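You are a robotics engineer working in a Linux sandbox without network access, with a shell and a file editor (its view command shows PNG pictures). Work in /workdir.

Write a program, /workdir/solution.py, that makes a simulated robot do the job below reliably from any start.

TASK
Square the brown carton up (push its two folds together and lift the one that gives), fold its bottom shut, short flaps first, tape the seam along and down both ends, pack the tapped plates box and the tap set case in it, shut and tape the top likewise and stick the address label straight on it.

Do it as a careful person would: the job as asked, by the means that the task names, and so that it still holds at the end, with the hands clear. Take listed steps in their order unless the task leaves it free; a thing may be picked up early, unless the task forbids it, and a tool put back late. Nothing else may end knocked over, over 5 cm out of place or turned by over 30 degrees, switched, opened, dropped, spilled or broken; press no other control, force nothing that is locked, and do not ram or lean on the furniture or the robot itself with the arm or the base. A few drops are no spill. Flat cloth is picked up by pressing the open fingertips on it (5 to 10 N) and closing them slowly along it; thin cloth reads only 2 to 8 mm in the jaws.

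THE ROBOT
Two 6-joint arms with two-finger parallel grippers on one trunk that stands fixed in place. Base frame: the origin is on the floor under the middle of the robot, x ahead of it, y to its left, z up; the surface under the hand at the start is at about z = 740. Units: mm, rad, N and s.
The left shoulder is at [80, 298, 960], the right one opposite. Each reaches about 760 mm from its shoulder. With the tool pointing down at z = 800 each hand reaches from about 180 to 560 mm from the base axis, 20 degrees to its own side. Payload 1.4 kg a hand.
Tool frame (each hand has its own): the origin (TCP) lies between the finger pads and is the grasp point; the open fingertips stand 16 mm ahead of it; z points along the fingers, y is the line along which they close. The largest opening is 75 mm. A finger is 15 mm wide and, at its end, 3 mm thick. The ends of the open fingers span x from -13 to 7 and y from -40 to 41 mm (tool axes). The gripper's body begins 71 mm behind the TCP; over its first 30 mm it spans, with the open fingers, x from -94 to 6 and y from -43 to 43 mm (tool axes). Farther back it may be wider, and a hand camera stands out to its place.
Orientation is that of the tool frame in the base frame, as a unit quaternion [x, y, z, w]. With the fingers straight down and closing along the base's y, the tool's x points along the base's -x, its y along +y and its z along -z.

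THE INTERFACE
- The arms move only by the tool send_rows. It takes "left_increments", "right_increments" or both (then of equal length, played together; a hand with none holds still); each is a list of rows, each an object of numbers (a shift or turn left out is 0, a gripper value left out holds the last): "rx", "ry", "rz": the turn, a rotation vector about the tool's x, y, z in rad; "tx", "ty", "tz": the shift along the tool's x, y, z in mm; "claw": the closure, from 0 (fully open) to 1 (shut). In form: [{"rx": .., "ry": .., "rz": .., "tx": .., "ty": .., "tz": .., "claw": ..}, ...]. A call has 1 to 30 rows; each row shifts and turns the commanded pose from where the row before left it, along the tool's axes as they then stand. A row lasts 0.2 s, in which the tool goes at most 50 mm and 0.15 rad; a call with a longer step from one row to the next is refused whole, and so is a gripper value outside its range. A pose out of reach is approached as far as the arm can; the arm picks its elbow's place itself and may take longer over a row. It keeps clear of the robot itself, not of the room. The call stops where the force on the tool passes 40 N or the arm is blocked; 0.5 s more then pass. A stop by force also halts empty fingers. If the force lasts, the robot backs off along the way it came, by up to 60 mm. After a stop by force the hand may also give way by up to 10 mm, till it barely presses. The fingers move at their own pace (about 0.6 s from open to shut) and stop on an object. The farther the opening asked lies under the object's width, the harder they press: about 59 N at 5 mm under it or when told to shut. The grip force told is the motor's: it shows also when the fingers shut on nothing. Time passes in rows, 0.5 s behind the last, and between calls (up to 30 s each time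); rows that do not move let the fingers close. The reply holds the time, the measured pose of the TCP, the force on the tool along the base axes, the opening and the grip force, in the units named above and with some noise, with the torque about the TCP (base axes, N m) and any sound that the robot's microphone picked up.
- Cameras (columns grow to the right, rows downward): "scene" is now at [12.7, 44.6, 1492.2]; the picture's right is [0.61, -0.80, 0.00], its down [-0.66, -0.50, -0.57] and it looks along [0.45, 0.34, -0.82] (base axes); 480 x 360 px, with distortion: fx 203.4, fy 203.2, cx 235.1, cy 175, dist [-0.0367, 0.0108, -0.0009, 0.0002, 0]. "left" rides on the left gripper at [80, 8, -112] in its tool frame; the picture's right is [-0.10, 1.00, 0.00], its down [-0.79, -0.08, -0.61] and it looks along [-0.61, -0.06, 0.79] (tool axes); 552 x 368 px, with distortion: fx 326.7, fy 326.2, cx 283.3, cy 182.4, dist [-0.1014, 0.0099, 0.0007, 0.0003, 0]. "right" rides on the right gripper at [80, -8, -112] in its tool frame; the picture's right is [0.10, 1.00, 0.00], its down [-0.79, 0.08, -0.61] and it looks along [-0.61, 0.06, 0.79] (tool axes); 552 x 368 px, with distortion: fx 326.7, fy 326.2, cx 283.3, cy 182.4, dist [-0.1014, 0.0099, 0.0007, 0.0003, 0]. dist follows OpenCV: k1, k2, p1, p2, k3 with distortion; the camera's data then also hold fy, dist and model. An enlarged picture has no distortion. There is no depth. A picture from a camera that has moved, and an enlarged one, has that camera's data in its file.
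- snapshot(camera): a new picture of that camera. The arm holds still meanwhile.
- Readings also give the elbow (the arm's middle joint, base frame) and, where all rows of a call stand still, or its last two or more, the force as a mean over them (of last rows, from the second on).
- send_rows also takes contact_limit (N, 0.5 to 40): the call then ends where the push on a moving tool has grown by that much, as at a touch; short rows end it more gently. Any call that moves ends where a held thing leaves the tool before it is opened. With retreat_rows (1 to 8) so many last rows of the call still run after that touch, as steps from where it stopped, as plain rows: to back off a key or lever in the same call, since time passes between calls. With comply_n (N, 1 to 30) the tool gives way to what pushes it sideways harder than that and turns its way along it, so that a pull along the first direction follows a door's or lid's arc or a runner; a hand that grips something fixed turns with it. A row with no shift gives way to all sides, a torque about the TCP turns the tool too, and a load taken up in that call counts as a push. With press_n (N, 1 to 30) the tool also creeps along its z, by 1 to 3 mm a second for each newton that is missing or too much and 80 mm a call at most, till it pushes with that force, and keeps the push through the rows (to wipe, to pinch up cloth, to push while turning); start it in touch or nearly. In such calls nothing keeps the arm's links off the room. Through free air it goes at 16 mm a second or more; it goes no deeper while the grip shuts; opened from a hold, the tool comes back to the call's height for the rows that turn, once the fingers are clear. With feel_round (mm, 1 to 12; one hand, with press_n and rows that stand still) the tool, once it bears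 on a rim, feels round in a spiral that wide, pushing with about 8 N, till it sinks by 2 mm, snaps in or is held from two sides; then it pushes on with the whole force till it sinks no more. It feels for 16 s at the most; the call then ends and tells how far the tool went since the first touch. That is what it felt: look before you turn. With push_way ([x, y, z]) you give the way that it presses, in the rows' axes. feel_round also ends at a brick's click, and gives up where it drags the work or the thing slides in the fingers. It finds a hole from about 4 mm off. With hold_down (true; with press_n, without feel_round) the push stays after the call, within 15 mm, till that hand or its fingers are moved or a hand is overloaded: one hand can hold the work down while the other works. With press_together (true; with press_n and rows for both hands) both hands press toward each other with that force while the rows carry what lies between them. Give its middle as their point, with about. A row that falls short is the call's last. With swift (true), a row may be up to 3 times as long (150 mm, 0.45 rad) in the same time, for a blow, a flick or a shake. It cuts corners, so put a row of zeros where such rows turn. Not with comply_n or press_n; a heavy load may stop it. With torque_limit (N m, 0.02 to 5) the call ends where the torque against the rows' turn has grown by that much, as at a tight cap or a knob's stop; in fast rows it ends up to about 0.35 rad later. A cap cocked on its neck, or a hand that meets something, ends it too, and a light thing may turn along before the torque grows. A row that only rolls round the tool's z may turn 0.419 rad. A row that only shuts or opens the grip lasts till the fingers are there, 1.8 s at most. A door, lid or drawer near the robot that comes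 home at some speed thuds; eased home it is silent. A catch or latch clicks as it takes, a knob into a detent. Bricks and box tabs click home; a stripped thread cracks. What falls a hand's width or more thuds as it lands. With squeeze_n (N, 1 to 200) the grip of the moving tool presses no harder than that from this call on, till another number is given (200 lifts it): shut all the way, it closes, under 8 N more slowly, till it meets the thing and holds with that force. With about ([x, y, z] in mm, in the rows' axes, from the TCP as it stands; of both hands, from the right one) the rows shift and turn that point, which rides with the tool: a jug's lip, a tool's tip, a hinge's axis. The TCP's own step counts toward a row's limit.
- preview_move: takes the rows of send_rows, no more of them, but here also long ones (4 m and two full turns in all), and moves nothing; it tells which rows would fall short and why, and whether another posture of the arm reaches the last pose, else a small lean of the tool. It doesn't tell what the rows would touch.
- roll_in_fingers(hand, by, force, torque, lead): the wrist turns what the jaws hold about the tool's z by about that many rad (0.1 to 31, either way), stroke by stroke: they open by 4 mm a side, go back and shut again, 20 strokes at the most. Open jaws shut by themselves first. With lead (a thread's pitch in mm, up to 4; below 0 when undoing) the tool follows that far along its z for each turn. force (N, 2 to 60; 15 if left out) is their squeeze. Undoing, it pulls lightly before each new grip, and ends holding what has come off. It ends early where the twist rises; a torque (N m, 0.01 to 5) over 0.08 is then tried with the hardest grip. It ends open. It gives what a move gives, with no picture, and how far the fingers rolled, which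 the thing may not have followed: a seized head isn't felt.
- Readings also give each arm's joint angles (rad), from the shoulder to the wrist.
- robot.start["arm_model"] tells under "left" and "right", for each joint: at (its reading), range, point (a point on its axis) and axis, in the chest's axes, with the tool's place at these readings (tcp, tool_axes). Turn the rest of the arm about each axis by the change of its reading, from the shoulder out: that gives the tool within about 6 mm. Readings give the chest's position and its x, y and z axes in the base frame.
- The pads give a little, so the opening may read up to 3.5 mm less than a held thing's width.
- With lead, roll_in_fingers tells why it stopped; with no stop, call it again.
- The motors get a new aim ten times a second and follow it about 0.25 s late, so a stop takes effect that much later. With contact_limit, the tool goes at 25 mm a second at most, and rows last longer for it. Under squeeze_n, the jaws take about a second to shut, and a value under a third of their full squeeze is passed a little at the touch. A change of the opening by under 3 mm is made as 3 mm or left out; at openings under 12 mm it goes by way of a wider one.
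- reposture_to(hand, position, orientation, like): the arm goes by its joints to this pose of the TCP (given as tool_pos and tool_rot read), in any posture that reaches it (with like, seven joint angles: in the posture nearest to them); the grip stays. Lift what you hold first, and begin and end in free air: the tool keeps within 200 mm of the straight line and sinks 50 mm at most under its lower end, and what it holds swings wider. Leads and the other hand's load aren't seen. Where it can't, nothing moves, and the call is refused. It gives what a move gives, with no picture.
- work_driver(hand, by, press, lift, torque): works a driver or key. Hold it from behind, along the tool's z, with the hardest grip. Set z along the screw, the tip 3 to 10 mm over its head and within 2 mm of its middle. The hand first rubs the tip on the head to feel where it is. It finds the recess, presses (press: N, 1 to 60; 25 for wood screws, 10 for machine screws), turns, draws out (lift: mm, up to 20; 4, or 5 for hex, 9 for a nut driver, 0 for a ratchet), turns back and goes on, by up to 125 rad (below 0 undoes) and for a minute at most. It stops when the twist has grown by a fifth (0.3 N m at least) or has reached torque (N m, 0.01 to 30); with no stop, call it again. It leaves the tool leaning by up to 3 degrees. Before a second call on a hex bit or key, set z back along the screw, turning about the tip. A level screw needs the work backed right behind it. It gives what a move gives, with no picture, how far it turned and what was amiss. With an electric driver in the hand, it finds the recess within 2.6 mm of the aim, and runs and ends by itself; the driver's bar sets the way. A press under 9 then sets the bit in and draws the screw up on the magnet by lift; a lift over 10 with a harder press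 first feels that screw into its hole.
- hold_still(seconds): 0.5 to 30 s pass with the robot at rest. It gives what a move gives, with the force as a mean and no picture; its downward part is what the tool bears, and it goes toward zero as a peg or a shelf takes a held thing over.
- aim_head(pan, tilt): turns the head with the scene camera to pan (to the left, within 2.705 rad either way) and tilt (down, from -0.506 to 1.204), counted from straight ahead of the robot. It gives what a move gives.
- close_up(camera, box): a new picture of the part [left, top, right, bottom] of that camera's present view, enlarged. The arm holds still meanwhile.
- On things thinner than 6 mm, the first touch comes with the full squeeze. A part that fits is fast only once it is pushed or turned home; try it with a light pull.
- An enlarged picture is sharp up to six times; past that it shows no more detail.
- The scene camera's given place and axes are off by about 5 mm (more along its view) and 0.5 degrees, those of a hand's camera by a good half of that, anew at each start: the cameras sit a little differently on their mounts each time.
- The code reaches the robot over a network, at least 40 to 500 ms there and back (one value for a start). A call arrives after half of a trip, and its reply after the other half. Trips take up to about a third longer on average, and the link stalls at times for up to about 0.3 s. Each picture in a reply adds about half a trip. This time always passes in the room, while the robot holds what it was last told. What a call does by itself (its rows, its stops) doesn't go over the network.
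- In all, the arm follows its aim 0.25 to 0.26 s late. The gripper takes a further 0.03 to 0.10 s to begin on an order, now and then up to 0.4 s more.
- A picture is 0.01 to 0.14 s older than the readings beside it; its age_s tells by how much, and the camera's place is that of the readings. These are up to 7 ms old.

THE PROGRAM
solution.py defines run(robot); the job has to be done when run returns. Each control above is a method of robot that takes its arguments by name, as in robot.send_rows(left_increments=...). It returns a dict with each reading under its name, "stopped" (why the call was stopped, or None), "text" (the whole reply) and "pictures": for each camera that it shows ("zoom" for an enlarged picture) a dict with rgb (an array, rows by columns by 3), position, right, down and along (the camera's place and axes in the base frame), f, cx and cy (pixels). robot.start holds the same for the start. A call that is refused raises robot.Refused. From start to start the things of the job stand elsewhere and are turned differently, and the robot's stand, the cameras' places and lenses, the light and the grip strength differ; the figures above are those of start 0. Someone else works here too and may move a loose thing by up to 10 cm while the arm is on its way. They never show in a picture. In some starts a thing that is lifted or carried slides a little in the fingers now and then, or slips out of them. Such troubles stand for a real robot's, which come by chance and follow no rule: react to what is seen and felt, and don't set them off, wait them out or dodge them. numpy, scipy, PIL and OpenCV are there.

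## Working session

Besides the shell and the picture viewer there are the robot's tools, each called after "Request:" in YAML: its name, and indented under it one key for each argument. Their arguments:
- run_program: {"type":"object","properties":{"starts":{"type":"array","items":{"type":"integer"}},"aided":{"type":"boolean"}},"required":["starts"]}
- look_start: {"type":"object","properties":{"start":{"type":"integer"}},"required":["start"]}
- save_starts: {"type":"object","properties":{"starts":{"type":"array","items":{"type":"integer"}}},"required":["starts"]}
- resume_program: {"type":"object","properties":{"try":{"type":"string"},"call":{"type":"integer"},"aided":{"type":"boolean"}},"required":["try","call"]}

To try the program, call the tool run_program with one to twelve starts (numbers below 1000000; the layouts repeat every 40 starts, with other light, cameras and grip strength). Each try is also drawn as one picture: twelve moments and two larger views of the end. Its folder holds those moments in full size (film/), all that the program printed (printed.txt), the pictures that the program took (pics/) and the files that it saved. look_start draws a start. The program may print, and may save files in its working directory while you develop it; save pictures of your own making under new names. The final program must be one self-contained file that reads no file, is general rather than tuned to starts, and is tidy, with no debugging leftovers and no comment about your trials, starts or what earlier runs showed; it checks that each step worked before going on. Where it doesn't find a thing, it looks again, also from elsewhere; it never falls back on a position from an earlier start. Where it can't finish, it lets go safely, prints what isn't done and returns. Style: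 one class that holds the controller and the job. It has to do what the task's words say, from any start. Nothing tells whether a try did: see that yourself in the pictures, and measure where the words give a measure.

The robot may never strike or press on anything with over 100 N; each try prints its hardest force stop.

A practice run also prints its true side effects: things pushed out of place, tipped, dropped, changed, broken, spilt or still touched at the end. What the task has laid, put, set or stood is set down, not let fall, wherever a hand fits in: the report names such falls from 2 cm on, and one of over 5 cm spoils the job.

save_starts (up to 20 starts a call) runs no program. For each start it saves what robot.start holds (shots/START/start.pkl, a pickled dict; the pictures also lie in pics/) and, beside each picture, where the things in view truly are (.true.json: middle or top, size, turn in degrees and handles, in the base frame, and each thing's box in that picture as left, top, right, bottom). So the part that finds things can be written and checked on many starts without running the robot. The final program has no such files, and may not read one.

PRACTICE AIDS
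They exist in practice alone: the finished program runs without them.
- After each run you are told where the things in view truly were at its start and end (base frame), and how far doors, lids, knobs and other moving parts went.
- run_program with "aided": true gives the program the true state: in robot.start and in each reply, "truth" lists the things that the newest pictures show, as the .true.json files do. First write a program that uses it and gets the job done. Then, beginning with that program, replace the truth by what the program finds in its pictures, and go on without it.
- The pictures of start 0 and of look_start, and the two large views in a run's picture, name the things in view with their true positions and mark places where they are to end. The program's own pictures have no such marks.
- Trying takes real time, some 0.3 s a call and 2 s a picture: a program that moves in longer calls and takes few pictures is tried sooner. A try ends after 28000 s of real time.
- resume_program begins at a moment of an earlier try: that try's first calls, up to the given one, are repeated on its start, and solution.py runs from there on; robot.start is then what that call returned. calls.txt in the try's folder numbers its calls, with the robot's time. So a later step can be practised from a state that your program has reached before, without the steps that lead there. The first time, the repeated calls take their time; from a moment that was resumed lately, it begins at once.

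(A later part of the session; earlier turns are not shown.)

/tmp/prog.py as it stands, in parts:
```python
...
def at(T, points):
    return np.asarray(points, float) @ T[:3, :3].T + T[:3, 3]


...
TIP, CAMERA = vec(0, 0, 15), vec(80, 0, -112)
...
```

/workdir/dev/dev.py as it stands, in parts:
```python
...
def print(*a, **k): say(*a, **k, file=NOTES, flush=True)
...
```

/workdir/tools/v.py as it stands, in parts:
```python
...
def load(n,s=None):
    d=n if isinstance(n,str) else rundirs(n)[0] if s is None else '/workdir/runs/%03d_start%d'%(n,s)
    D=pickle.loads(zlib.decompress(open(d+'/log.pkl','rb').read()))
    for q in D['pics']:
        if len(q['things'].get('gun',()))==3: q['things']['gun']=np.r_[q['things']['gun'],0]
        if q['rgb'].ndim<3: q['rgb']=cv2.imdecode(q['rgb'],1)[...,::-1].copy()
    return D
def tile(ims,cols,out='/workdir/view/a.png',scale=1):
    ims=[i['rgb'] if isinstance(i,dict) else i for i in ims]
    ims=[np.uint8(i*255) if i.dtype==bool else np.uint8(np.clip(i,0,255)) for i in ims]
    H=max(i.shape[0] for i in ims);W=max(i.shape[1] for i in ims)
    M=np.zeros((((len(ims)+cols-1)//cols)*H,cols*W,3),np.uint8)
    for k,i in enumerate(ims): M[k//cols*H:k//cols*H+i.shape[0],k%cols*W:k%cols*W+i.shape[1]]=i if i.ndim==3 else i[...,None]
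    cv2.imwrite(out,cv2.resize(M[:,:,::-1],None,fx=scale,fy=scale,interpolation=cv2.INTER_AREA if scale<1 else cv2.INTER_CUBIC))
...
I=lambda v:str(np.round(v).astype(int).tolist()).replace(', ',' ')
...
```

Request:
run_program:
  starts: [91,92,93,94,95,96,97,98,99,100,101,102]
  aided: true

```text
start 91: the program ran to its end; ended at 1490 s after 704 calls; force stops 0; side effects: none; picture: runs/097_start91/film.png
truly, at the start (base frame, mm): brown carton middle [349.0, -44.0, 742.0], turned -65.0 degrees; tapped plates box middle [333.0, 181.0, 762.0], turned -59.0 degrees; brown carton inside top [314.0, -61.0, 813.0], turned -65.0 degrees; tap set case middle [497.0, 253.0, 754.0], turned 60.0 degrees; address label middle [610.0, 260.0, 815.0], turned -83.0 degrees; brown carton front bottom flap middle [276.0, -79.0, 742.0], turned to 0.0 degrees (shut 90.0, open 0.0); brown carton left bottom flap middle [267.0, -50.0, 748.0], turned to 0.0 degrees (shut 90.0, open 0.0); brown carton left wall middle [337.0, -17.0, 748.0], turned to 2.0 degrees (shut 90.0, open 0.0); brown carton back bottom flap middle [336.0, -206.0, 751.0], turned to 0.0 degrees (shut 90.0, open 0.0); brown carton back wall middle [409.0, -171.0, 751.0], turned to 178.0 degrees (shut 90.0, open 0.0); thick washer middle [163.0, 501.0, 774.0], turned 0.0 degrees; knurled thumb nut middle [163.0, 558.0, 773.0], turned 0.0 degrees; brown carton left top flap middle [407.0, 16.0, 748.0], turned to 0.0 degrees (shut 90.0, open 0.0); brown carton front top flap middle [423.0, -9.0, 742.0], turned to 0.0 degrees (shut 90.0, open 0.0); brown carton back top flap middle [483.0, -136.0, 751.0], turned to 0.0 degrees (shut 90.0, open 0.0); jig parts board middle [133.0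, 615.0, 759.0], turned 0.0 degrees
truly, at the end (base frame, mm): brown carton middle [437.0, 19.0, 787.0], turned -34.0 degrees; tapped plates box middle [363.0, -57.0, 769.0], turned -33.0 degrees; address label middle [411.0, -21.0, 835.0], turned -124.0 degrees
truly, parts that move: brown carton front bottom flap turns from 90 (shut) to 0 (open) degrees: 0 at the start, 0 to 90.4 on the way, 90 at the end; brown carton left bottom flap turns from 90 (shut) to 0 (open) degrees: 0 at the start, -1.8 to 100.8 on the way, 89.7 at the end; brown carton left wall turns from 90 (shut) to 0 (open) degrees: 2 at the start, 2 to 135 on the way, 88.2 at the end; brown carton back bottom flap turns from 90 (shut) to 0 (open) degrees: 0 at the start, -0.8 to 90.4 on the way, 90 at the end; brown carton back wall turns from 90 (shut) to 0 (open) degrees: 178 at the start, 45 to 178 on the way, 91.8 at the end; brown carton left top flap turns from 90 (shut) to 0 (open) degrees: 0 at the start, -0.4 to 99.1 on the way, 90 at the end; brown carton front top flap turns from 90 (shut) to 0 (open) degrees: 0 at the start, -0.1 to 90.4 on the way, 90.3 at the end; brown carton back top flap turns from 90 (shut) to 0 (open) degrees: 0 at the start, -1.2 to 90.4 on the way, 90.3 at the end
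DONE []

start 92: the program ran to its end; ended at 1290 s after 702 calls; force stops 0; side effects: none; picture: runs/097_start92/film.png
truly, at the start (base frame, mm): tapped plates box middle [302.0, 198.0, 762.0], turned 4.0 degrees; brown carton inside top [416.0, -48.0, 813.0], turned -97.0 degrees; tap set case middle [518.0, 185.0, 754.0], turned -92.0 degrees; address label middle [650.0, 175.0, 815.0], turned -86.0 degrees; brown carton back bottom flap middle [358.0, -182.0, 751.0], turned to 0.0 degrees (shut 90.0, open 0.0); brown carton front bottom flap middle [375.0, -43.0, 742.0], turned to 0.0 degrees (shut 90.0, open 0.0); brown carton left bottom flap middle [382.0, -14.0, 748.0], turned to 0.0 degrees (shut 90.0, open 0.0); brown carton back wall middle [439.0, -192.0, 751.0], turned to 178.0 degrees (shut 90.0, open 0.0); brown carton left wall middle [459.0, -23.0, 748.0], turned to 2.0 degrees (shut 90.0, open 0.0); brown carton back top flap middle [520.0, -202.0, 751.0], turned to 0.0 degrees (shut 90.0, open 0.0); brown carton front top flap middle [536.0, -63.0, 742.0], turned to 0.0 degrees (shut 90.0, open 0.0); brown carton left top flap middle [536.0, -32.0, 748.0], turned to 0.0 degrees (shut 90.0, open 0.0); red tape gun middle [490.0, -380.0, 769.0], turned 0.0 degrees; label feeder middle [676.0, 176.0, 777.0], turned -86.0 degrees; leaflet middle [746.0, -136.0, 873.0], turned -90.0 degrees
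truly, at the end (base frame, mm): brown carton middle [447.0, 11.0, 787.0], turned -37.0 degrees; tapped plates box middle [375.0, -59.0, 769.0], turned -37.0 degrees; address label middle [420.0, -22.0, 835.0], turned -126.0 degrees
truly, parts that move: brown carton back bottom flap turns from 90 (shut) to 0 (open) degrees: 0 at the start, 0 to 90.4 on the way, 90 at the end; brown carton front bottom flap turns from 90 (shut) to 0 (open) degrees: 0 at the start, 0 to 90.4 on the way, 90 at the end; brown carton left bottom flap turns from 90 (shut) to 0 (open) degrees: 0 at the start, -1.6 to 101.1 on the way, 89.7 at the end; brown carton back wall turns from 90 (shut) to 0 (open) degrees: 178 at the start, 45 to 178 on the way, 91.5 at the end; brown carton left wall turns from 90 (shut) to 0 (open) degrees: 2 at the start, 2 to 135 on the way, 88.5 at the end; brown carton back top flap turns from 90 (shut) to 0 (open) degrees: 0 at the start, -0.3 to 90.4 on the way, 90.2 at the end; brown carton front top flap turns from 90 (shut) to 0 (open) degrees: 0 at the start, -0.3 to 90.4 on the way, 90.3 at the end; brown carton left top flap turns from 90 (shut) to 0 (open) degrees: 0 at the start, 0 to 97.8 on the way, 90 at the end
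DONE []

start 93: the program ran to its end; ended at 1342 s after 723 calls; force stops 0; side effects: none; picture: runs/097_start93/film.png
truly, at the start (base frame, mm): brown carton middle [425.0, -72.0, 742.0], turned -85.0 degrees; tapped plates box middle [343.0, 181.0, 762.0], turned 148.0 degrees; brown carton inside top [385.0, -76.0, 813.0], turned -85.0 degrees; tap set case middle [448.0, 189.0, 754.0], turned -93.0 degrees; address label middle [546.0, 237.0, 815.0], turned -91.0 degrees; brown carton left bottom flap middle [345.0, -49.0, 748.0], turned to 0.0 degrees (shut 90.0, open 0.0); brown carton front bottom flap middle [344.0, -80.0, 742.0], turned to 0.0 degrees (shut 90.0, open 0.0); brown carton left wall middle [422.0, -42.0, 748.0], turned to 2.0 degrees (shut 90.0, open 0.0); brown carton back bottom flap middle [356.0, -219.0, 751.0], turned to 0.0 degrees (shut 90.0, open 0.0); brown carton back wall middle [437.0, -212.0, 751.0], turned to 178.0 degrees (shut 90.0, open 0.0); brown carton left top flap middle [499.0, -36.0, 748.0], turned to 0.0 degrees (shut 90.0, open 0.0); label feeder middle [572.0, 237.0, 777.0], turned -91.0 degrees; brown carton front top flap middle [506.0, -65.0, 742.0], turned to 0.0 degrees (shut 90.0, open 0.0); thick washer middle [213.0, 451.0, 774.0], turned 0.0 degrees; brown carton back top flap middle [518.0, -205.0, 751.0], turned to 0.0 degrees (shut 90.0, open 0.0)
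truly, at the end (base frame, mm): brown carton middle [453.0, 12.0, 787.0], turned -37.0 degrees; tapped plates box middle [375.0, -58.0, 769.0], turned 143.0 degrees; address label middle [428.0, -25.0, 835.0], turned -127.0 degrees
truly, parts that move: brown carton left bottom flap turns from 90 (shut) to 0 (open) degrees: 0 at the start, -0.3 to 101.8 on the way, 89.7 at the end; brown carton front bottom flap turns from 90 (shut) to 0 (open) degrees: 0 at the start, 0 to 90.4 on the way, 90 at the end; brown carton left wall turns from 90 (shut) to 0 (open) degrees: 2 at the start, 2 to 135 on the way, 87.3 at the end; brown carton back bottom flap turns from 90 (shut) to 0 (open) degrees: 0 at the start, 0 to 90.4 on the way, 90 at the end; brown carton back wall turns from 90 (shut) to 0 (open) degrees: 178 at the start, 45 to 178 on the way, 92.7 at the end; brown carton left top flap turns from 90 (shut) to 0 (open) degrees: 0 at the start, -0.2 to 97.2 on the way, 90 at the end; brown carton front top flap turns from 90 (shut) to 0 (open) degrees: 0 at the start, -1.9 to 90.4 on the way, 90.3 at the end; brown carton back top flap turns from 90 (shut) to 0 (open) degrees: 0 at the start, -4 to 90.4 on the way, 90.3 at the end
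DONE []

start 94: the program ran to its end; ended at 1370 s after 710 calls; force stops 0; side effects: none; picture: runs/097_start94/film.png
truly, at the start (base frame, mm): brown carton middle [462.0, -60.0, 742.0], turned -90.0 degrees; tapped plates box middle [384.0, 226.0, 762.0], turned 10.0 degrees; brown carton inside top [422.0, -60.0, 813.0], turned -90.0 degrees; tap set case middle [507.0, 114.0, 754.0], turned 71.0 degrees; address label middle [622.0, 190.0, 815.0], turned -90.0 degrees; brown carton back bottom flap middle [381.0, -200.0, 751.0], turned to 0.0 degrees (shut 90.0, open 0.0); brown carton front bottom flap middle [381.0, -60.0, 742.0], turned to 0.0 degrees (shut 90.0, open 0.0); brown carton left bottom flap middle [385.0, -30.0, 748.0], turned to 0.0 degrees (shut 90.0, open 0.0); brown carton back wall middle [462.0, -200.0, 751.0], turned to 178.0 degrees (shut 90.0, open 0.0); brown carton left wall middle [462.0, -30.0, 748.0], turned to 2.0 degrees (shut 90.0, open 0.0); brown carton back top flap middle [543.0, -200.0, 751.0], turned to 0.0 degrees (shut 90.0, open 0.0); brown carton front top flap middle [543.0, -60.0, 742.0], turned to 0.0 degrees (shut 90.0, open 0.0); brown carton left top flap middle [539.0, -30.0, 748.0], turned to 0.0 degrees (shut 90.0, open 0.0); thick washer middle [213.0, 451.0, 774.0], turned 0.0 degrees; red tape gun middle [501.0, -426.0, 769.0], turned 10.0 degrees; label feeder middle [648.0, 190.0, 777.0], turned -90.0 degrees
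truly, at the end (base frame, mm): brown carton middle [452.0, 22.0, 787.0], turned -35.0 degrees; tapped plates box middle [379.0, -53.0, 769.0], turned -32.0 degrees; address label middle [426.0, -17.0, 835.0], turned -124.0 degrees
truly, parts that move: brown carton back bottom flap turns from 90 (shut) to 0 (open) degrees: 0 at the start, 0 to 90.4 on the way, 90 at the end; brown carton front bottom flap turns from 90 (shut) to 0 (open) degrees: 0 at the start, 0 to 90.3 on the way, 90 at the end; brown carton left bottom flap turns from 90 (shut) to 0 (open) degrees: 0 at the start, -0.8 to 100.9 on the way, 89.7 at the end; brown carton back wall turns from 90 (shut) to 0 (open) degrees: 178 at the start, 45 to 178 on the way, 92.5 at the end; brown carton left wall turns from 90 (shut) to 0 (open) degrees: 2 at the start, 2 to 135 on the way, 87.5 at the end; brown carton back top flap turns from 90 (shut) to 0 (open) degrees: 0 at the start, -0.1 to 90.4 on the way, 90.2 at the end; brown carton front top flap turns from 90 (shut) to 0 (open) degrees: 0 at the start, -0.9 to 90.4 on the way, 90.3 at the end; brown carton left top flap turns from 90 (shut) to 0 (open) degrees: 0 at the start, -0.5 to 96.4 on the way, 90 at the end
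DONE []

start 95: the program ran to its end; ended at 1370 s after 723 calls; force stops 0; side effects: none; picture: runs/097_start95/film.png
truly, at the start (base frame, mm): brown carton middle [490.0, -61.0, 742.0], turned -82.0 degrees; tapped plates box middle [375.0, 272.0, 762.0], turned 103.0 degrees; brown carton inside top [451.0, -67.0, 813.0], turned -82.0 degrees; tap set case middle [520.0, 301.0, 754.0], turned -92.0 degrees; address label middle [681.0, 175.0, 815.0], turned -97.0 degrees; brown carton left bottom flap middle [409.0, -42.0, 748.0], turned to 0.0 degrees (shut 90.0, open 0.0); brown carton front bottom flap middle [410.0, -73.0, 742.0], turned to 0.0 degrees (shut 90.0, open 0.0); brown carton left wall middle [486.0, -31.0, 748.0], turned to 2.0 degrees (shut 90.0, open 0.0); brown carton back bottom flap middle [430.0, -211.0, 751.0], turned to 0.0 degrees (shut 90.0, open 0.0); brown carton back wall middle [511.0, -199.0, 751.0], turned to 178.0 degrees (shut 90.0, open 0.0); thick washer middle [213.0, 451.0, 774.0], turned 0.0 degrees; brown carton left top flap middle [562.0, -20.0, 748.0], turned to 0.0 degrees (shut 90.0, open 0.0); brown carton front top flap middle [571.0, -49.0, 742.0], turned to 0.0 degrees (shut 90.0, open 0.0); brown carton back top flap middle [591.0, -187.0, 751.0], turned to 0.0 degrees (shut 90.0, open 0.0); red tape gun middle [470.0, -397.0, 769.0], turned 7.0 degrees; label feeder middle [707.0, 172.0, 777.0], turned -97.0 degrees
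truly, at the end (base frame, mm): brown carton middle [452.0, 27.0, 787.0], turned -34.0 degrees; tapped plates box middle [380.0, -45.0, 769.0], turned -34.0 degrees; address label middle [426.0, -11.0, 835.0], turned -124.0 degrees
truly, parts that move: brown carton left bottom flap turns from 90 (shut) to 0 (open) degrees: 0 at the start, -0.9 to 100.6 on the way, 89.7 at the end; brown carton front bottom flap turns from 90 (shut) to 0 (open) degrees: 0 at the start, 0 to 90.4 on the way, 90 at the end; brown carton left wall turns from 90 (shut) to 0 (open) degrees: 2 at the start, 2 to 135 on the way, 88 at the end; brown carton back bottom flap turns from 90 (shut) to 0 (open) degrees: 0 at the start, -0.4 to 90.4 on the way, 90 at the end; brown carton back wall turns from 90 (shut) to 0 (open) degrees: 178 at the start, 45 to 178 on the way, 92 at the end; brown carton left top flap turns from 90 (shut) to 0 (open) degrees: 0 at the start, -0.2 to 98 on the way, 90 at the end; brown carton front top flap turns from 90 (shut) to 0 (open) degrees: 0 at the start, -1.4 to 90.4 on the way, 90.3 at the end; brown carton back top flap turns from 90 (shut) to 0 (open) degrees: 0 at the start, -0.3 to 90.4 on the way, 90.2 at the end
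DONE ['10#483 stopped in row 3 (left hand): the held thing ']

start 96: the program ran to its end; ended at 1465 s after 699 calls; force stops 0; side effects: none; picture: runs/097_start96/film.png
truly, at the start (base frame, mm): brown carton middle [399.0, 14.0, 742.0], turned -84.0 degrees; tapped plates box middle [394.0, 205.0, 762.0], turned -32.0 degrees; brown carton inside top [359.0, 10.0, 813.0], turned -84.0 degrees; tap set case middle [391.0, 370.0, 754.0], turned -168.0 degrees; address label middle [637.0, 281.0, 815.0], turned -65.0 degrees; brown carton front bottom flap middle [318.0, 6.0, 742.0], turned to 0.0 degrees (shut 90.0, open 0.0); brown carton left bottom flap middle [319.0, 37.0, 748.0], turned to 0.0 degrees (shut 90.0, open 0.0); brown carton back bottom flap middle [331.0, -133.0, 751.0], turned to 0.0 degrees (shut 90.0, open 0.0); brown carton left wall middle [396.0, 44.0, 748.0], turned to 2.0 degrees (shut 90.0, open 0.0); brown carton back wall middle [412.0, -125.0, 751.0], turned to 178.0 degrees (shut 90.0, open 0.0); brown carton left top flap middle [473.0, 52.0, 748.0], turned to 0.0 degrees (shut 90.0, open 0.0); brown carton front top flap middle [480.0, 22.0, 742.0], turned to 0.0 degrees (shut 90.0, open 0.0); brown carton back top flap middle [493.0, -117.0, 751.0], turned to 0.0 degrees (shut 90.0, open 0.0); thick washer middle [213.0, 501.0, 774.0], turned 0.0 degrees; label feeder middle [661.0, 292.0, 777.0], turned -65.0 degrees; leaflet middle [695.0, -21.0, 873.0], turned -88.0 degrees
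truly, at the end (base frame, mm): brown carton middle [443.0, 24.0, 787.0], turned -35.0 degrees; tapped plates box middle [366.0, -47.0, 769.0], turned -37.0 degrees; address label middle [417.0, -16.0, 835.0], turned -125.0 degrees
truly, parts that move: brown carton front bottom flap turns from 90 (shut) to 0 (open) degrees: 0 at the start, 0 to 90.3 on the way, 90 at the end; brown carton left bottom flap turns from 90 (shut) to 0 (open) degrees: 0 at the start, -1.4 to 100.7 on the way, 89.7 at the end; brown carton back bottom flap turns from 90 (shut) to 0 (open) degrees: 0 at the start, 0 to 90.4 on the way, 90 at the end; brown carton left wall turns from 90 (shut) to 0 (open) degrees: 2 at the start, 2 to 135 on the way, 87.3 at the end; brown carton back wall turns from 90 (shut) to 0 (open) degrees: 178 at the start, 45 to 178 on the way, 92.7 at the end; brown carton left top flap turns from 90 (shut) to 0 (open) degrees: 0 at the start, -0.5 to 98 on the way, 90 at the end; brown carton front top flap turns from 90 (shut) to 0 (open) degrees: 0 at the start, -0.9 to 90.4 on the way, 90.3 at the end; brown carton back top flap turns from 90 (shut) to 0 (open) degrees: 0 at the start, -0.3 to 90.4 on the way, 90.3 at the end
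DONE []

start 97: the program ran to its end; ended at 981 s after 604 calls; force stops 5, the hardest at 54 N; side effects: none; picture: runs/097_start97/film.png
truly, at the start (base frame, mm): brown carton middle [372.0, -23.0, 742.0], turned -84.0 degrees; tapped plates box middle [286.0, 150.0, 762.0], turned 138.0 degrees; brown carton inside top [333.0, -27.0, 813.0], turned -84.0 degrees; tap set case middle [483.0, 198.0, 754.0], turned 113.0 degrees; address label middle [612.0, 228.0, 815.0], turned -96.0 degrees; brown carton front bottom flap middle [291.0, -32.0, 742.0], turned to 0.0 degrees (shut 90.0, open 0.0); brown carton left bottom flap middle [292.0, -1.0, 748.0], turned to 0.0 degrees (shut 90.0, open 0.0); brown carton back bottom flap middle [306.0, -171.0, 751.0], turned to 0.0 degrees (shut 90.0, open 0.0); brown carton left wall middle [369.0, 7.0, 748.0], turned to 2.0 degrees (shut 90.0, open 0.0); brown carton back wall middle [387.0, -162.0, 751.0], turned to 178.0 degrees (shut 90.0, open 0.0); brown carton front top flap middle [453.0, -14.0, 742.0], turned to 0.0 degrees (shut 90.0, open 0.0); brown carton left top flap middle [446.0, 15.0, 748.0], turned to 0.0 degrees (shut 90.0, open 0.0); brown carton back top flap middle [468.0, -153.0, 751.0], turned to 0.0 degrees (shut 90.0, open 0.0); thick washer middle [213.0, 451.0, 774.0], turned 0.0 degrees; label feeder middle [638.0, 225.0, 777.0], turned -96.0 degrees; leaflet middle [719.0, -84.0, 873.0], turned -85.0 degrees
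truly, at the end (base frame, mm): brown carton middle [443.0, 31.0, 787.0], turned -33.0 degrees; tapped plates box middle [536.0, 185.0, 762.0], turned 111.0 degrees; brown carton inside top [404.0, -29.0, 748.0], turned -33.0 degrees; tap set case middle [397.0, 9.0, 761.0], turned 148.0 degrees; address label middle [613.0, 228.0, 815.0], turned -95.0 degrees
truly, parts that move: brown carton front bottom flap turns from 90 (shut) to 0 (open) degrees: 0 at the start, 0 to 90.4 on the way, 90.2 at the end; brown carton left bottom flap turns from 90 (shut) to 0 (open) degrees: 0 at the start, -1.1 to 100.9 on the way, 89.9 at the end; brown carton back bottom flap turns from 90 (shut) to 0 (open) degrees: 0 at the start, 0 to 90.4 on the way, 90.3 at the end; brown carton left wall turns from 90 (shut) to 0 (open) degrees: 2 at the start, 2 to 135 on the way, 87.9 at the end; brown carton back wall turns from 90 (shut) to 0 (open) degrees: 178 at the start, 45 to 178 on the way, 92.1 at the end; brown carton front top flap turns from 90 (shut) to 0 (open) degrees: 0 at the start, -1.2 to 6.8 on the way, 1.1 at the end; brown carton left top flap turns from 90 (shut) to 0 (open) degrees: 0 at the start, 0 to 2.9 on the way, 1.4 at the end; brown carton back top flap turns from 90 (shut) to 0 (open) degrees: 0 at the start, -0.6 to 5.9 on the way, 0.1 at the end
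FAILED pack the tapped plates box ['11#498 stopped in row 12 (left hand): the held thing', '11#517 stopped in row 8 (left hand): the force on th', '11#535 stopped in row 8 (left hand): the force on th', '11#553 stopped in row 8 (left hand): the force on th', '11#571 stopped in row 8 (left hand): the force on th', '11#589 stopped in row 8 (left hand): the force on th']

start 98: the program ran to its end; ended at 1295 s after 683 calls; force stops 0; side effects: none; picture: runs/097_start98/film.png
truly, at the start (base frame, mm): brown carton middle [454.0, -47.0, 742.0], turned -74.0 degrees; tapped plates box middle [501.0, 128.0, 762.0], turned 142.0 degrees; brown carton inside top [416.0, -58.0, 813.0], turned -74.0 degrees; tap set case middle [524.0, 285.0, 754.0], turned 79.0 degrees; address label middle [631.0, 167.0, 815.0], turned -78.0 degrees; brown carton left bottom flap middle [372.0, -39.0, 748.0], turned to 0.0 degrees (shut 90.0, open 0.0); brown carton front bottom flap middle [376.0, -69.0, 742.0], turned to 0.0 degrees (shut 90.0, open 0.0); brown carton back bottom flap middle [415.0, -204.0, 751.0], turned to 0.0 degrees (shut 90.0, open 0.0); brown carton left wall middle [446.0, -18.0, 748.0], turned to 2.0 degrees (shut 90.0, open 0.0); brown carton back wall middle [493.0, -181.0, 751.0], turned to 178.0 degrees (shut 90.0, open 0.0); brown carton left top flap middle [520.0, 3.0, 748.0], turned to 0.0 degrees (shut 90.0, open 0.0); brown carton front top flap middle [533.0, -24.0, 742.0], turned to 0.0 degrees (shut 90.0, open 0.0); brown carton back top flap middle [571.0, -159.0, 751.0], turned to 0.0 degrees (shut 90.0, open 0.0); thick washer middle [213.0, 451.0, 774.0], turned 0.0 degrees; red tape gun middle [471.0, -411.0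, 769.0], turned 13.0 degrees; leaflet middle [741.0, -130.0, 873.0], turned -90.0 degrees
truly, at the end (base frame, mm): brown carton middle [444.0, 23.0, 787.0], turned -36.0 degrees; tapped plates box middle [367.0, -49.0, 769.0], turned 146.0 degrees; address label middle [416.0, -15.0, 835.0], turned -125.0 degrees
truly, parts that move: brown carton left bottom flap turns from 90 (shut) to 0 (open) degrees: 0 at the start, -1.3 to 100.5 on the way, 89.7 at the end; brown carton front bottom flap turns from 90 (shut) to 0 (open) degrees: 0 at the start, 0 to 90.4 on the way, 90 at the end; brown carton back bottom flap turns from 90 (shut) to 0 (open) degrees: 0 at the start, 0 to 90.4 on the way, 90 at the end; brown carton left wall turns from 90 (shut) to 0 (open) degrees: 2 at the start, 2 to 135 on the way, 88.6 at the end; brown carton back wall turns from 90 (shut) to 0 (open) degrees: 178 at the start, 45 to 178 on the way, 91.4 at the end; brown carton left top flap turns from 90 (shut) to 0 (open) degrees: 0 at the start, -0.7 to 97.3 on the way, 90 at the end; brown carton front top flap turns from 90 (shut) to 0 (open) degrees: 0 at the start, -1.3 to 90.4 on the way, 90.3 at the end; brown carton back top flap turns from 90 (shut) to 0 (open) degrees: 0 at the start, -1 to 90.4 on the way, 90.3 at the end
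DONE []

start 99: the program ran to its end; ended at 1395 s after 697 calls; force stops 0; side effects: none; picture: runs/097_start99/film.png
truly, at the start (base frame, mm): brown carton middle [412.0, -10.0, 742.0], turned -90.0 degrees; tapped plates box middle [283.0, 189.0, 762.0], turned 40.0 degrees; brown carton inside top [372.0, -10.0, 813.0], turned -90.0 degrees; tap set case middle [418.0, 320.0, 754.0], turned 0.0 degrees; address label middle [572.0, 240.0, 815.0], turned -90.0 degrees; brown carton front bottom flap middle [331.0, -10.0, 742.0], turned to 0.0 degrees (shut 90.0, open 0.0); brown carton left bottom flap middle [335.0, 20.0, 748.0], turned to 0.0 degrees (shut 90.0, open 0.0); brown carton back bottom flap middle [331.0, -150.0, 751.0], turned to 0.0 degrees (shut 90.0, open 0.0); brown carton left wall middle [412.0, 20.0, 748.0], turned to 2.0 degrees (shut 90.0, open 0.0); brown carton back wall middle [412.0, -150.0, 751.0], turned to 178.0 degrees (shut 90.0, open 0.0); brown carton left top flap middle [489.0, 20.0, 748.0], turned to 0.0 degrees (shut 90.0, open 0.0); brown carton front top flap middle [493.0, -10.0, 742.0], turned to 0.0 degrees (shut 90.0, open 0.0); brown carton back top flap middle [493.0, -150.0, 751.0], turned to 0.0 degrees (shut 90.0, open 0.0); label feeder middle [598.0, 240.0, 777.0], turned -90.0 degrees; red tape gun middle [451.0, -376.0, 769.0], turned 10.0 degrees; leaflet middle [691.0, -80.0, 873.0], turned -90.0 degrees
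truly, at the end (base frame, mm): brown carton middle [450.0, 24.0, 787.0], turned -35.0 degrees; tapped plates box middle [375.0, -50.0, 769.0], turned -36.0 degrees; address label middle [424.0, -17.0, 835.0], turned -125.0 degrees
truly, parts that move: brown carton front bottom flap turns from 90 (shut) to 0 (open) degrees: 0 at the start, 0 to 90.4 on the way, 90 at the end; brown carton left bottom flap turns from 90 (shut) to 0 (open) degrees: 0 at the start, -1.3 to 99.4 on the way, 89.7 at the end; brown carton back bottom flap turns from 90 (shut) to 0 (open) degrees: 0 at the start, 0 to 90.4 on the way, 90 at the end; brown carton left wall turns from 90 (shut) to 0 (open) degrees: 2 at the start, 2 to 135 on the way, 87.4 at the end; brown carton back wall turns from 90 (shut) to 0 (open) degrees: 178 at the start, 45 to 178 on the way, 92.6 at the end; brown carton left top flap turns from 90 (shut) to 0 (open) degrees: 0 at the start, -0.5 to 98.9 on the way, 90 at the end; brown carton front top flap turns from 90 (shut) to 0 (open) degrees: 0 at the start, -0.1 to 90.4 on the way, 90.3 at the end; brown carton back top flap turns from 90 (shut) to 0 (open) degrees: 0 at the start, -0.4 to 90.4 on the way, 90.2 at the end
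DONE []

start 100: the program ran to its end; ended at 829 s after 605 calls; force stops 0; side effects: none; picture: runs/097_start100/film.png
truly, at the start (base frame, mm): brown carton middle [452.0, -61.0, 742.0], turned -113.0 degrees; tapped plates box middle [380.0, 312.0, 762.0], turned -20.0 degrees; brown carton inside top [416.0, -46.0, 813.0], turned -113.0 degrees; tap set case middle [488.0, 255.0, 754.0], turned 99.0 degrees; address label middle [650.0, 207.0, 815.0], turned -67.0 degrees; brown carton back bottom flap middle [322.0, -158.0, 751.0], turned to 0.0 degrees (shut 90.0, open 0.0); brown carton front bottom flap middle [377.0, -29.0, 742.0], turned to 0.0 degrees (shut 90.0, open 0.0); brown carton left bottom flap middle [393.0, -3.0, 748.0], turned to 0.0 degrees (shut 90.0, open 0.0); brown carton back wall middle [397.0, -190.0, 751.0], turned to 178.0 degrees (shut 90.0, open 0.0); brown carton left wall middle [464.0, -34.0, 748.0], turned to 2.0 degrees (shut 90.0, open 0.0); brown carton back top flap middle [472.0, -222.0, 751.0], turned to 0.0 degrees (shut 90.0, open 0.0); brown carton front top flap middle [527.0, -93.0, 742.0], turned to 0.0 degrees (shut 90.0, open 0.0); brown carton left top flap middle [535.0, -64.0, 748.0], turned to 0.0 degrees (shut 90.0, open 0.0); label feeder middle [674.0, 217.0, 777.0], turned -67.0 degrees; red tape gun middle [471.0, -387.0, 769.0], turned 14.0 degrees
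truly, at the end (base frame, mm): brown carton middle [362.0, -100.0, 856.0], turned -34.0 degrees; tapped plates box middle [370.0, 377.0, 762.0], turned 0.0 degrees; brown carton inside top [402.0, -41.0, 896.0], turned -34.0 degrees; tap set case middle [370.0, 495.0, 754.0], turned -1.0 degrees; address label middle [650.0, 207.0, 815.0], turned -67.0 degrees
truly, parts that move: brown carton back bottom flap turns from 90 (shut) to 0 (open) degrees: 0 at the start, -0.4 to 90.4 on the way, 53.2 at the end; brown carton front bottom flap turns from 90 (shut) to 0 (open) degrees: 0 at the start, 0 to 90.3 on the way, 52.7 at the end; brown carton left bottom flap turns from 90 (shut) to 0 (open) degrees: 0 at the start, -0.8 to 100.2 on the way, 88.6 at the end; brown carton back wall turns from 90 (shut) to 0 (open) degrees: 178 at the start, 45 to 178 on the way, 92.6 at the end; brown carton left wall turns from 90 (shut) to 0 (open) degrees: 2 at the start, 2 to 135 on the way, 87.4 at the end; brown carton back top flap turns from 90 (shut) to 0 (open) degrees: 0 at the start, -0.5 to 5.8 on the way, 1.1 at the end; brown carton front top flap turns from 90 (shut) to 0 (open) degrees: 0 at the start, -1.2 to 9.2 on the way, 1.1 at the end; brown carton left top flap turns from 90 (shut) to 0 (open) degrees: 0 at the start, 0 to 0 on the way, 0 at the end
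FAILED tape the bottom ['7#380 stopped in row 23 (right hand): the held thin', '7#422 the gun is not to be seen', '7#464 the gun is not to be seen', '7#506 the gun is not to be seen', '7#548 the gun is not to be seen', '7#590 the gun is not to be seen']

start 101: the program ran to its end; ended at 1553 s after 703 calls; force stops 0; side effects: none; picture: runs/097_start101/film.png
truly, at the start (base frame, mm): brown carton middle [380.0, -31.0, 742.0], turned -81.0 degrees; tapped plates box middle [284.0, 189.0, 762.0], turned -28.0 degrees; brown carton inside top [341.0, -37.0, 813.0], turned -81.0 degrees; tap set case middle [412.0, 192.0, 754.0], turned 74.0 degrees; address label middle [557.0, 304.0, 815.0], turned -57.0 degrees; thick washer middle [213.0, 501.0, 774.0], turned 0.0 degrees; knurled thumb nut middle [213.0, 558.0, 773.0], turned 0.0 degrees; brown carton left bottom flap middle [299.0, -13.0, 748.0], turned to 0.0 degrees (shut 90.0, open 0.0); brown carton front bottom flap middle [299.0, -43.0, 742.0], turned to 0.0 degrees (shut 90.0, open 0.0); drill bush middle [213.0, 615.0, 759.0], turned 0.0 degrees; brown carton left wall middle [375.0, -1.0, 748.0], turned to 2.0 degrees (shut 90.0, open 0.0); jig parts board middle [183.0, 615.0, 759.0], turned 0.0 degrees; brown carton back bottom flap middle [320.0, -181.0, 751.0], turned to 0.0 degrees (shut 90.0, open 0.0); brown carton back wall middle [401.0, -169.0, 751.0], turned to 178.0 degrees (shut 90.0, open 0.0); brown carton left top flap middle [452.0, 10.0, 748.0], turned to 0.0 degrees (shut 90.0, open 0.0); brown carton front top flap middle [460.0, -19.0, 742.0], turned to 0.0 degrees (shut 90.0, open 0.0)
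truly, at the end (base frame, mm): brown carton middle [448.0, 30.0, 787.0], turned -34.0 degrees; tapped plates box middle [374.0, -43.0, 769.0], turned -37.0 degrees; address label middle [425.0, -8.0, 835.0], turned -124.0 degrees
truly, parts that move: brown carton left bottom flap turns from 90 (shut) to 0 (open) degrees: 0 at the start, -2.4 to 101.1 on the way, 89.7 at the end; brown carton front bottom flap turns from 90 (shut) to 0 (open) degrees: 0 at the start, 0 to 90.4 on the way, 90 at the end; brown carton left wall turns from 90 (shut) to 0 (open) degrees: 2 at the start, 2 to 135 on the way, 87.9 at the end; brown carton back bottom flap turns from 90 (shut) to 0 (open) degrees: 0 at the start, 0 to 90.4 on the way, 90 at the end; brown carton back wall turns from 90 (shut) to 0 (open) degrees: 178 at the start, 45 to 178 on the way, 92.1 at the end; brown carton left top flap turns from 90 (shut) to 0 (open) degrees: 0 at the start, -0.8 to 98.9 on the way, 90 at the end; brown carton front top flap turns from 90 (shut) to 0 (open) degrees: 0 at the start, -1.1 to 90.4 on the way, 90.3 at the end; brown carton back top flap turns from 90 (shut) to 0 (open) degrees: 0 at the start, -0.6 to 90.4 on the way, 90.3 at the end
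DONE ['2#151 stopped in row 14 (left hand): the held thing']

start 102: the program ran to its end; ended at 1295 s after 698 calls; force stops 0; side effects: none; picture: runs/097_start102/film.png
truly, at the start (base frame, mm): brown carton middle [462.0, -60.0, 742.0], turned -90.0 degrees; tapped plates box middle [335.0, 202.0, 762.0], turned -166.0 degrees; brown carton inside top [422.0, -60.0, 813.0], turned -90.0 degrees; tap set case middle [482.0, 277.0, 754.0], turned -57.0 degrees; address label middle [622.0, 190.0, 815.0], turned -90.0 degrees; brown carton front bottom flap middle [381.0, -60.0, 742.0], turned to 0.0 degrees (shut 90.0, open 0.0); brown carton left bottom flap middle [385.0, -30.0, 748.0], turned to 0.0 degrees (shut 90.0, open 0.0); brown carton back bottom flap middle [381.0, -200.0, 751.0], turned to 0.0 degrees (shut 90.0, open 0.0); brown carton left wall middle [462.0, -30.0, 748.0], turned to 2.0 degrees (shut 90.0, open 0.0); thick washer middle [213.0, 451.0, 774.0], turned 0.0 degrees; brown carton back wall middle [462.0, -200.0, 751.0], turned to 178.0 degrees (shut 90.0, open 0.0); label feeder middle [648.0, 190.0, 777.0], turned -90.0 degrees; brown carton left top flap middle [539.0, -30.0, 748.0], turned to 0.0 degrees (shut 90.0, open 0.0); brown carton front top flap middle [543.0, -60.0, 742.0], turned to 0.0 degrees (shut 90.0, open 0.0); brown carton back top flap middle [543.0, -200.0, 751.0], turned to 0.0 degrees (shut 90.0, open 0.0)
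truly, at the end (base frame, mm): brown carton middle [446.0, 17.0, 787.0], turned -37.0 degrees; tapped plates box middle [367.0, -52.0, 769.0], turned 143.0 degrees; address label middle [418.0, -20.0, 836.0], turned -126.0 degrees
truly, parts that move: brown carton front bottom flap turns from 90 (shut) to 0 (open) degrees: 0 at the start, 0 to 90.4 on the way, 90 at the end; brown carton left bottom flap turns from 90 (shut) to 0 (open) degrees: 0 at the start, -2.2 to 99.6 on the way, 89.7 at the end; brown carton back bottom flap turns from 90 (shut) to 0 (open) degrees: 0 at the start, 0 to 90.4 on the way, 90 at the end; brown carton left wall turns from 90 (shut) to 0 (open) degrees: 2 at the start, 2 to 135 on the way, 87.3 at the end; brown carton back wall turns from 90 (shut) to 0 (open) degrees: 178 at the start, 45 to 178 on the way, 92.7 at the end; brown carton left top flap turns from 90 (shut) to 0 (open) degrees: 0 at the start, -0.4 to 96.8 on the way, 90 at the end; brown carton front top flap turns from 90 (shut) to 0 (open) degrees: 0 at the start, -0.5 to 90.4 on the way, 90.3 at the end; brown carton back top flap turns from 90 (shut) to 0 (open) degrees: 0 at the start, -0.4 to 90.4 on the way, 90.2 at the end
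DONE []
```

```bash
cd /workdir; cat > /tmp/a.py <<'E'
exec(open('/workdir/tools/v.py').read())
def th(l,key): return [(t['name'][:8],I(t['centre']),t.get('yaw'),t.get('tilt')) for t in l.get('truth') or [] if any(k in t['name'] for k in key)]
D=load(97,97)
for k in (496,497,498,499,505,514,515,516,517):
    l=D['log'][k-1];print(k,l['who'][-3:],I(at(l['tool'][L],TIP)),l.get('left_opening'),th(l,('plates','feeder')))
P=[q for q in D['pics'] if 498<q['n']<=517]
print([(q['n'],q['camera']) for q in P],P[-1]['things'])
D2=load(97,100)
for k in (376,377,378,379,380,381,382,383,386,390):
    l=D2['log'][k-1];print(k,l['who'][-3:],I(at(l['tool'][R],TIP)),l.get('right_opening'),th(l,('gun',)),l.get('heard'))
Q=[q for q in D2['pics'] if 380<q['n']<=422]
print([(q['n'],len(q.get('spots',[]))) for q in Q])
ov=[q for q in Q if len(q.get('spots',[]))>2]
tile([P[-2],P[-1],ov[0],ov[-1]],2)
E
python3 /tmp/a.py
```

```text
496 ['pack', 'pick', 'grip'] [348 340 766] 51.2 [('tapped p', '[360 343 762]', -179.0, 0), ('label fe', '[638 225 777]', -96.0, 0)]
497 ['pack', 'pick', 'move'] [349 340 805] 51.2 [('tapped p', '[361 343 801]', -179.0, 0), ('label fe', '[638 225 777]', -96.0, 0)]
498 ['pack', 'approach', 'travel'] [482 118 988] 28.6 [('tapped p', '[536 185 762]', 111.0, 0), ('label fe', '[638 225 777]', -96.0, 0)]
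499 ['let_go', 'relax', 'move'] [482 117 989] 12.5 [('tapped p', '[536 185 762]', 111.0, 0), ('label fe', '[638 225 777]', -96.0, 0)]
505 ['let_go', 'stand_clear', 'renew_aim'] [483 118 989] 8.1 [('tapped p', '[536 185 762]', 111.0, 0), ('label fe', '[638 225 777]', -96.0, 0)]
514 ['view', 'picture', 'picture'] [262 489 993] None [('tapped p', '[536 185 762]', 111.0, 0)]
515 ['pick', 'approach', 'travel'] [541 174 852] 74.9 [('tapped p', '[536 185 762]', 111.0, 0), ('label fe', '[638 225 777]', -96.0, 0)]
516 ['still_there', 'picture', 'picture'] [541 174 852] None [('tapped p', '[536 185 762]', 111.0, 0), ('label fe', '[638 225 777]', -96.0, 0)]
517 ['park', 'pick', 'move'] [533 191 818] 72.0 [('tapped p', '[536 185 762]', 111.0, 0), ('label fe', '[638 225 777]', -96.0, 0)]
[(509, 'scene'), (510, 'scene'), (511, 'scene'), (512, 'scene'), (513, 'scene'), (514, 'scene'), (516, 'left')] {'leaflet': array([ 629.4, -100.5,    4.4]), 'label': array([615.5, 222.5,  -6.2]), 'carton': array([406.5, -34.2,  57.2,   0. ,   0.9,   0. ,   0. ,   0. ,   0. ,  90. ,  90. ,  90. ,  90. ]), 'gun': array([ 400., -380.,   50.,    0.]), 'tapped plates box': array([537.9, 180.8, -68.5])}
376 ['run_tape', 'bear_down', 'move'] [375 -452 796] 21.6 [('red tape', '[380 -412 812]', 50.0, 2)] None
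377 ['run_tape', 'bear_down', 'move'] [375 -452 796] 21.6 [('red tape', '[380 -412 812]', 50.0, 2)] None
378 ['run_tape', 'bear_down', 'move'] [375 -452 796] 21.6 [('red tape', '[380 -412 812]', 50.0, 2)] None
379 ['run_tape', 'bear_down', 'move'] [375 -452 796] 21.6 [('red tape', '[380 -412 812]', 50.0, 2)] None
380 ['tape', 'run_tape', 'travel'] [522 -283 1017] 0.0 [('red tape', '[424 -191 789]', 152.0, 90)] None
381 ['let_go', 'relax', 'move'] [522 -283 1017] 0.0 [('red tape', '[424 -191 789]', 152.0, 90)] None
382 ['works', 'let_go', 'grip'] [522 -283 1017] 8.0 [('red tape', '[424 -191 789]', 152.0, 90)] None
383 ['let_go', 'relax', 'move'] [522 -283 1017] 8.0 [('red tape', '[424 -191 789]', 152.0, 90)] None
386 ['let_go', 'stand_clear', 'travel'] [263 -488 993] 8.0 [('red tape', '[424 -191 789]', 152.0, 90)] None
390 ['let_go', 'stand_clear', 'renew_aim'] [263 -488 993] 8.0 [('red tape', '[424 -191 789]', 152.0, 90)] None
[(391, 2), (392, 8), (393, 1), (394, 1), (395, 1), (396, 1), (397, 1), (398, 4), (399, 1), (400, 1), (401, 0), (402, 8), (403, 1), (404, 1), (405, 1), (406, 1), (408, 0), (409, 8), (410, 1), (411, 1), (412, 1), (413, 1), (415, 0), (416, 8), (417, 1), (418, 1), (419, 1), (420, 1), (422, 0)]
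```

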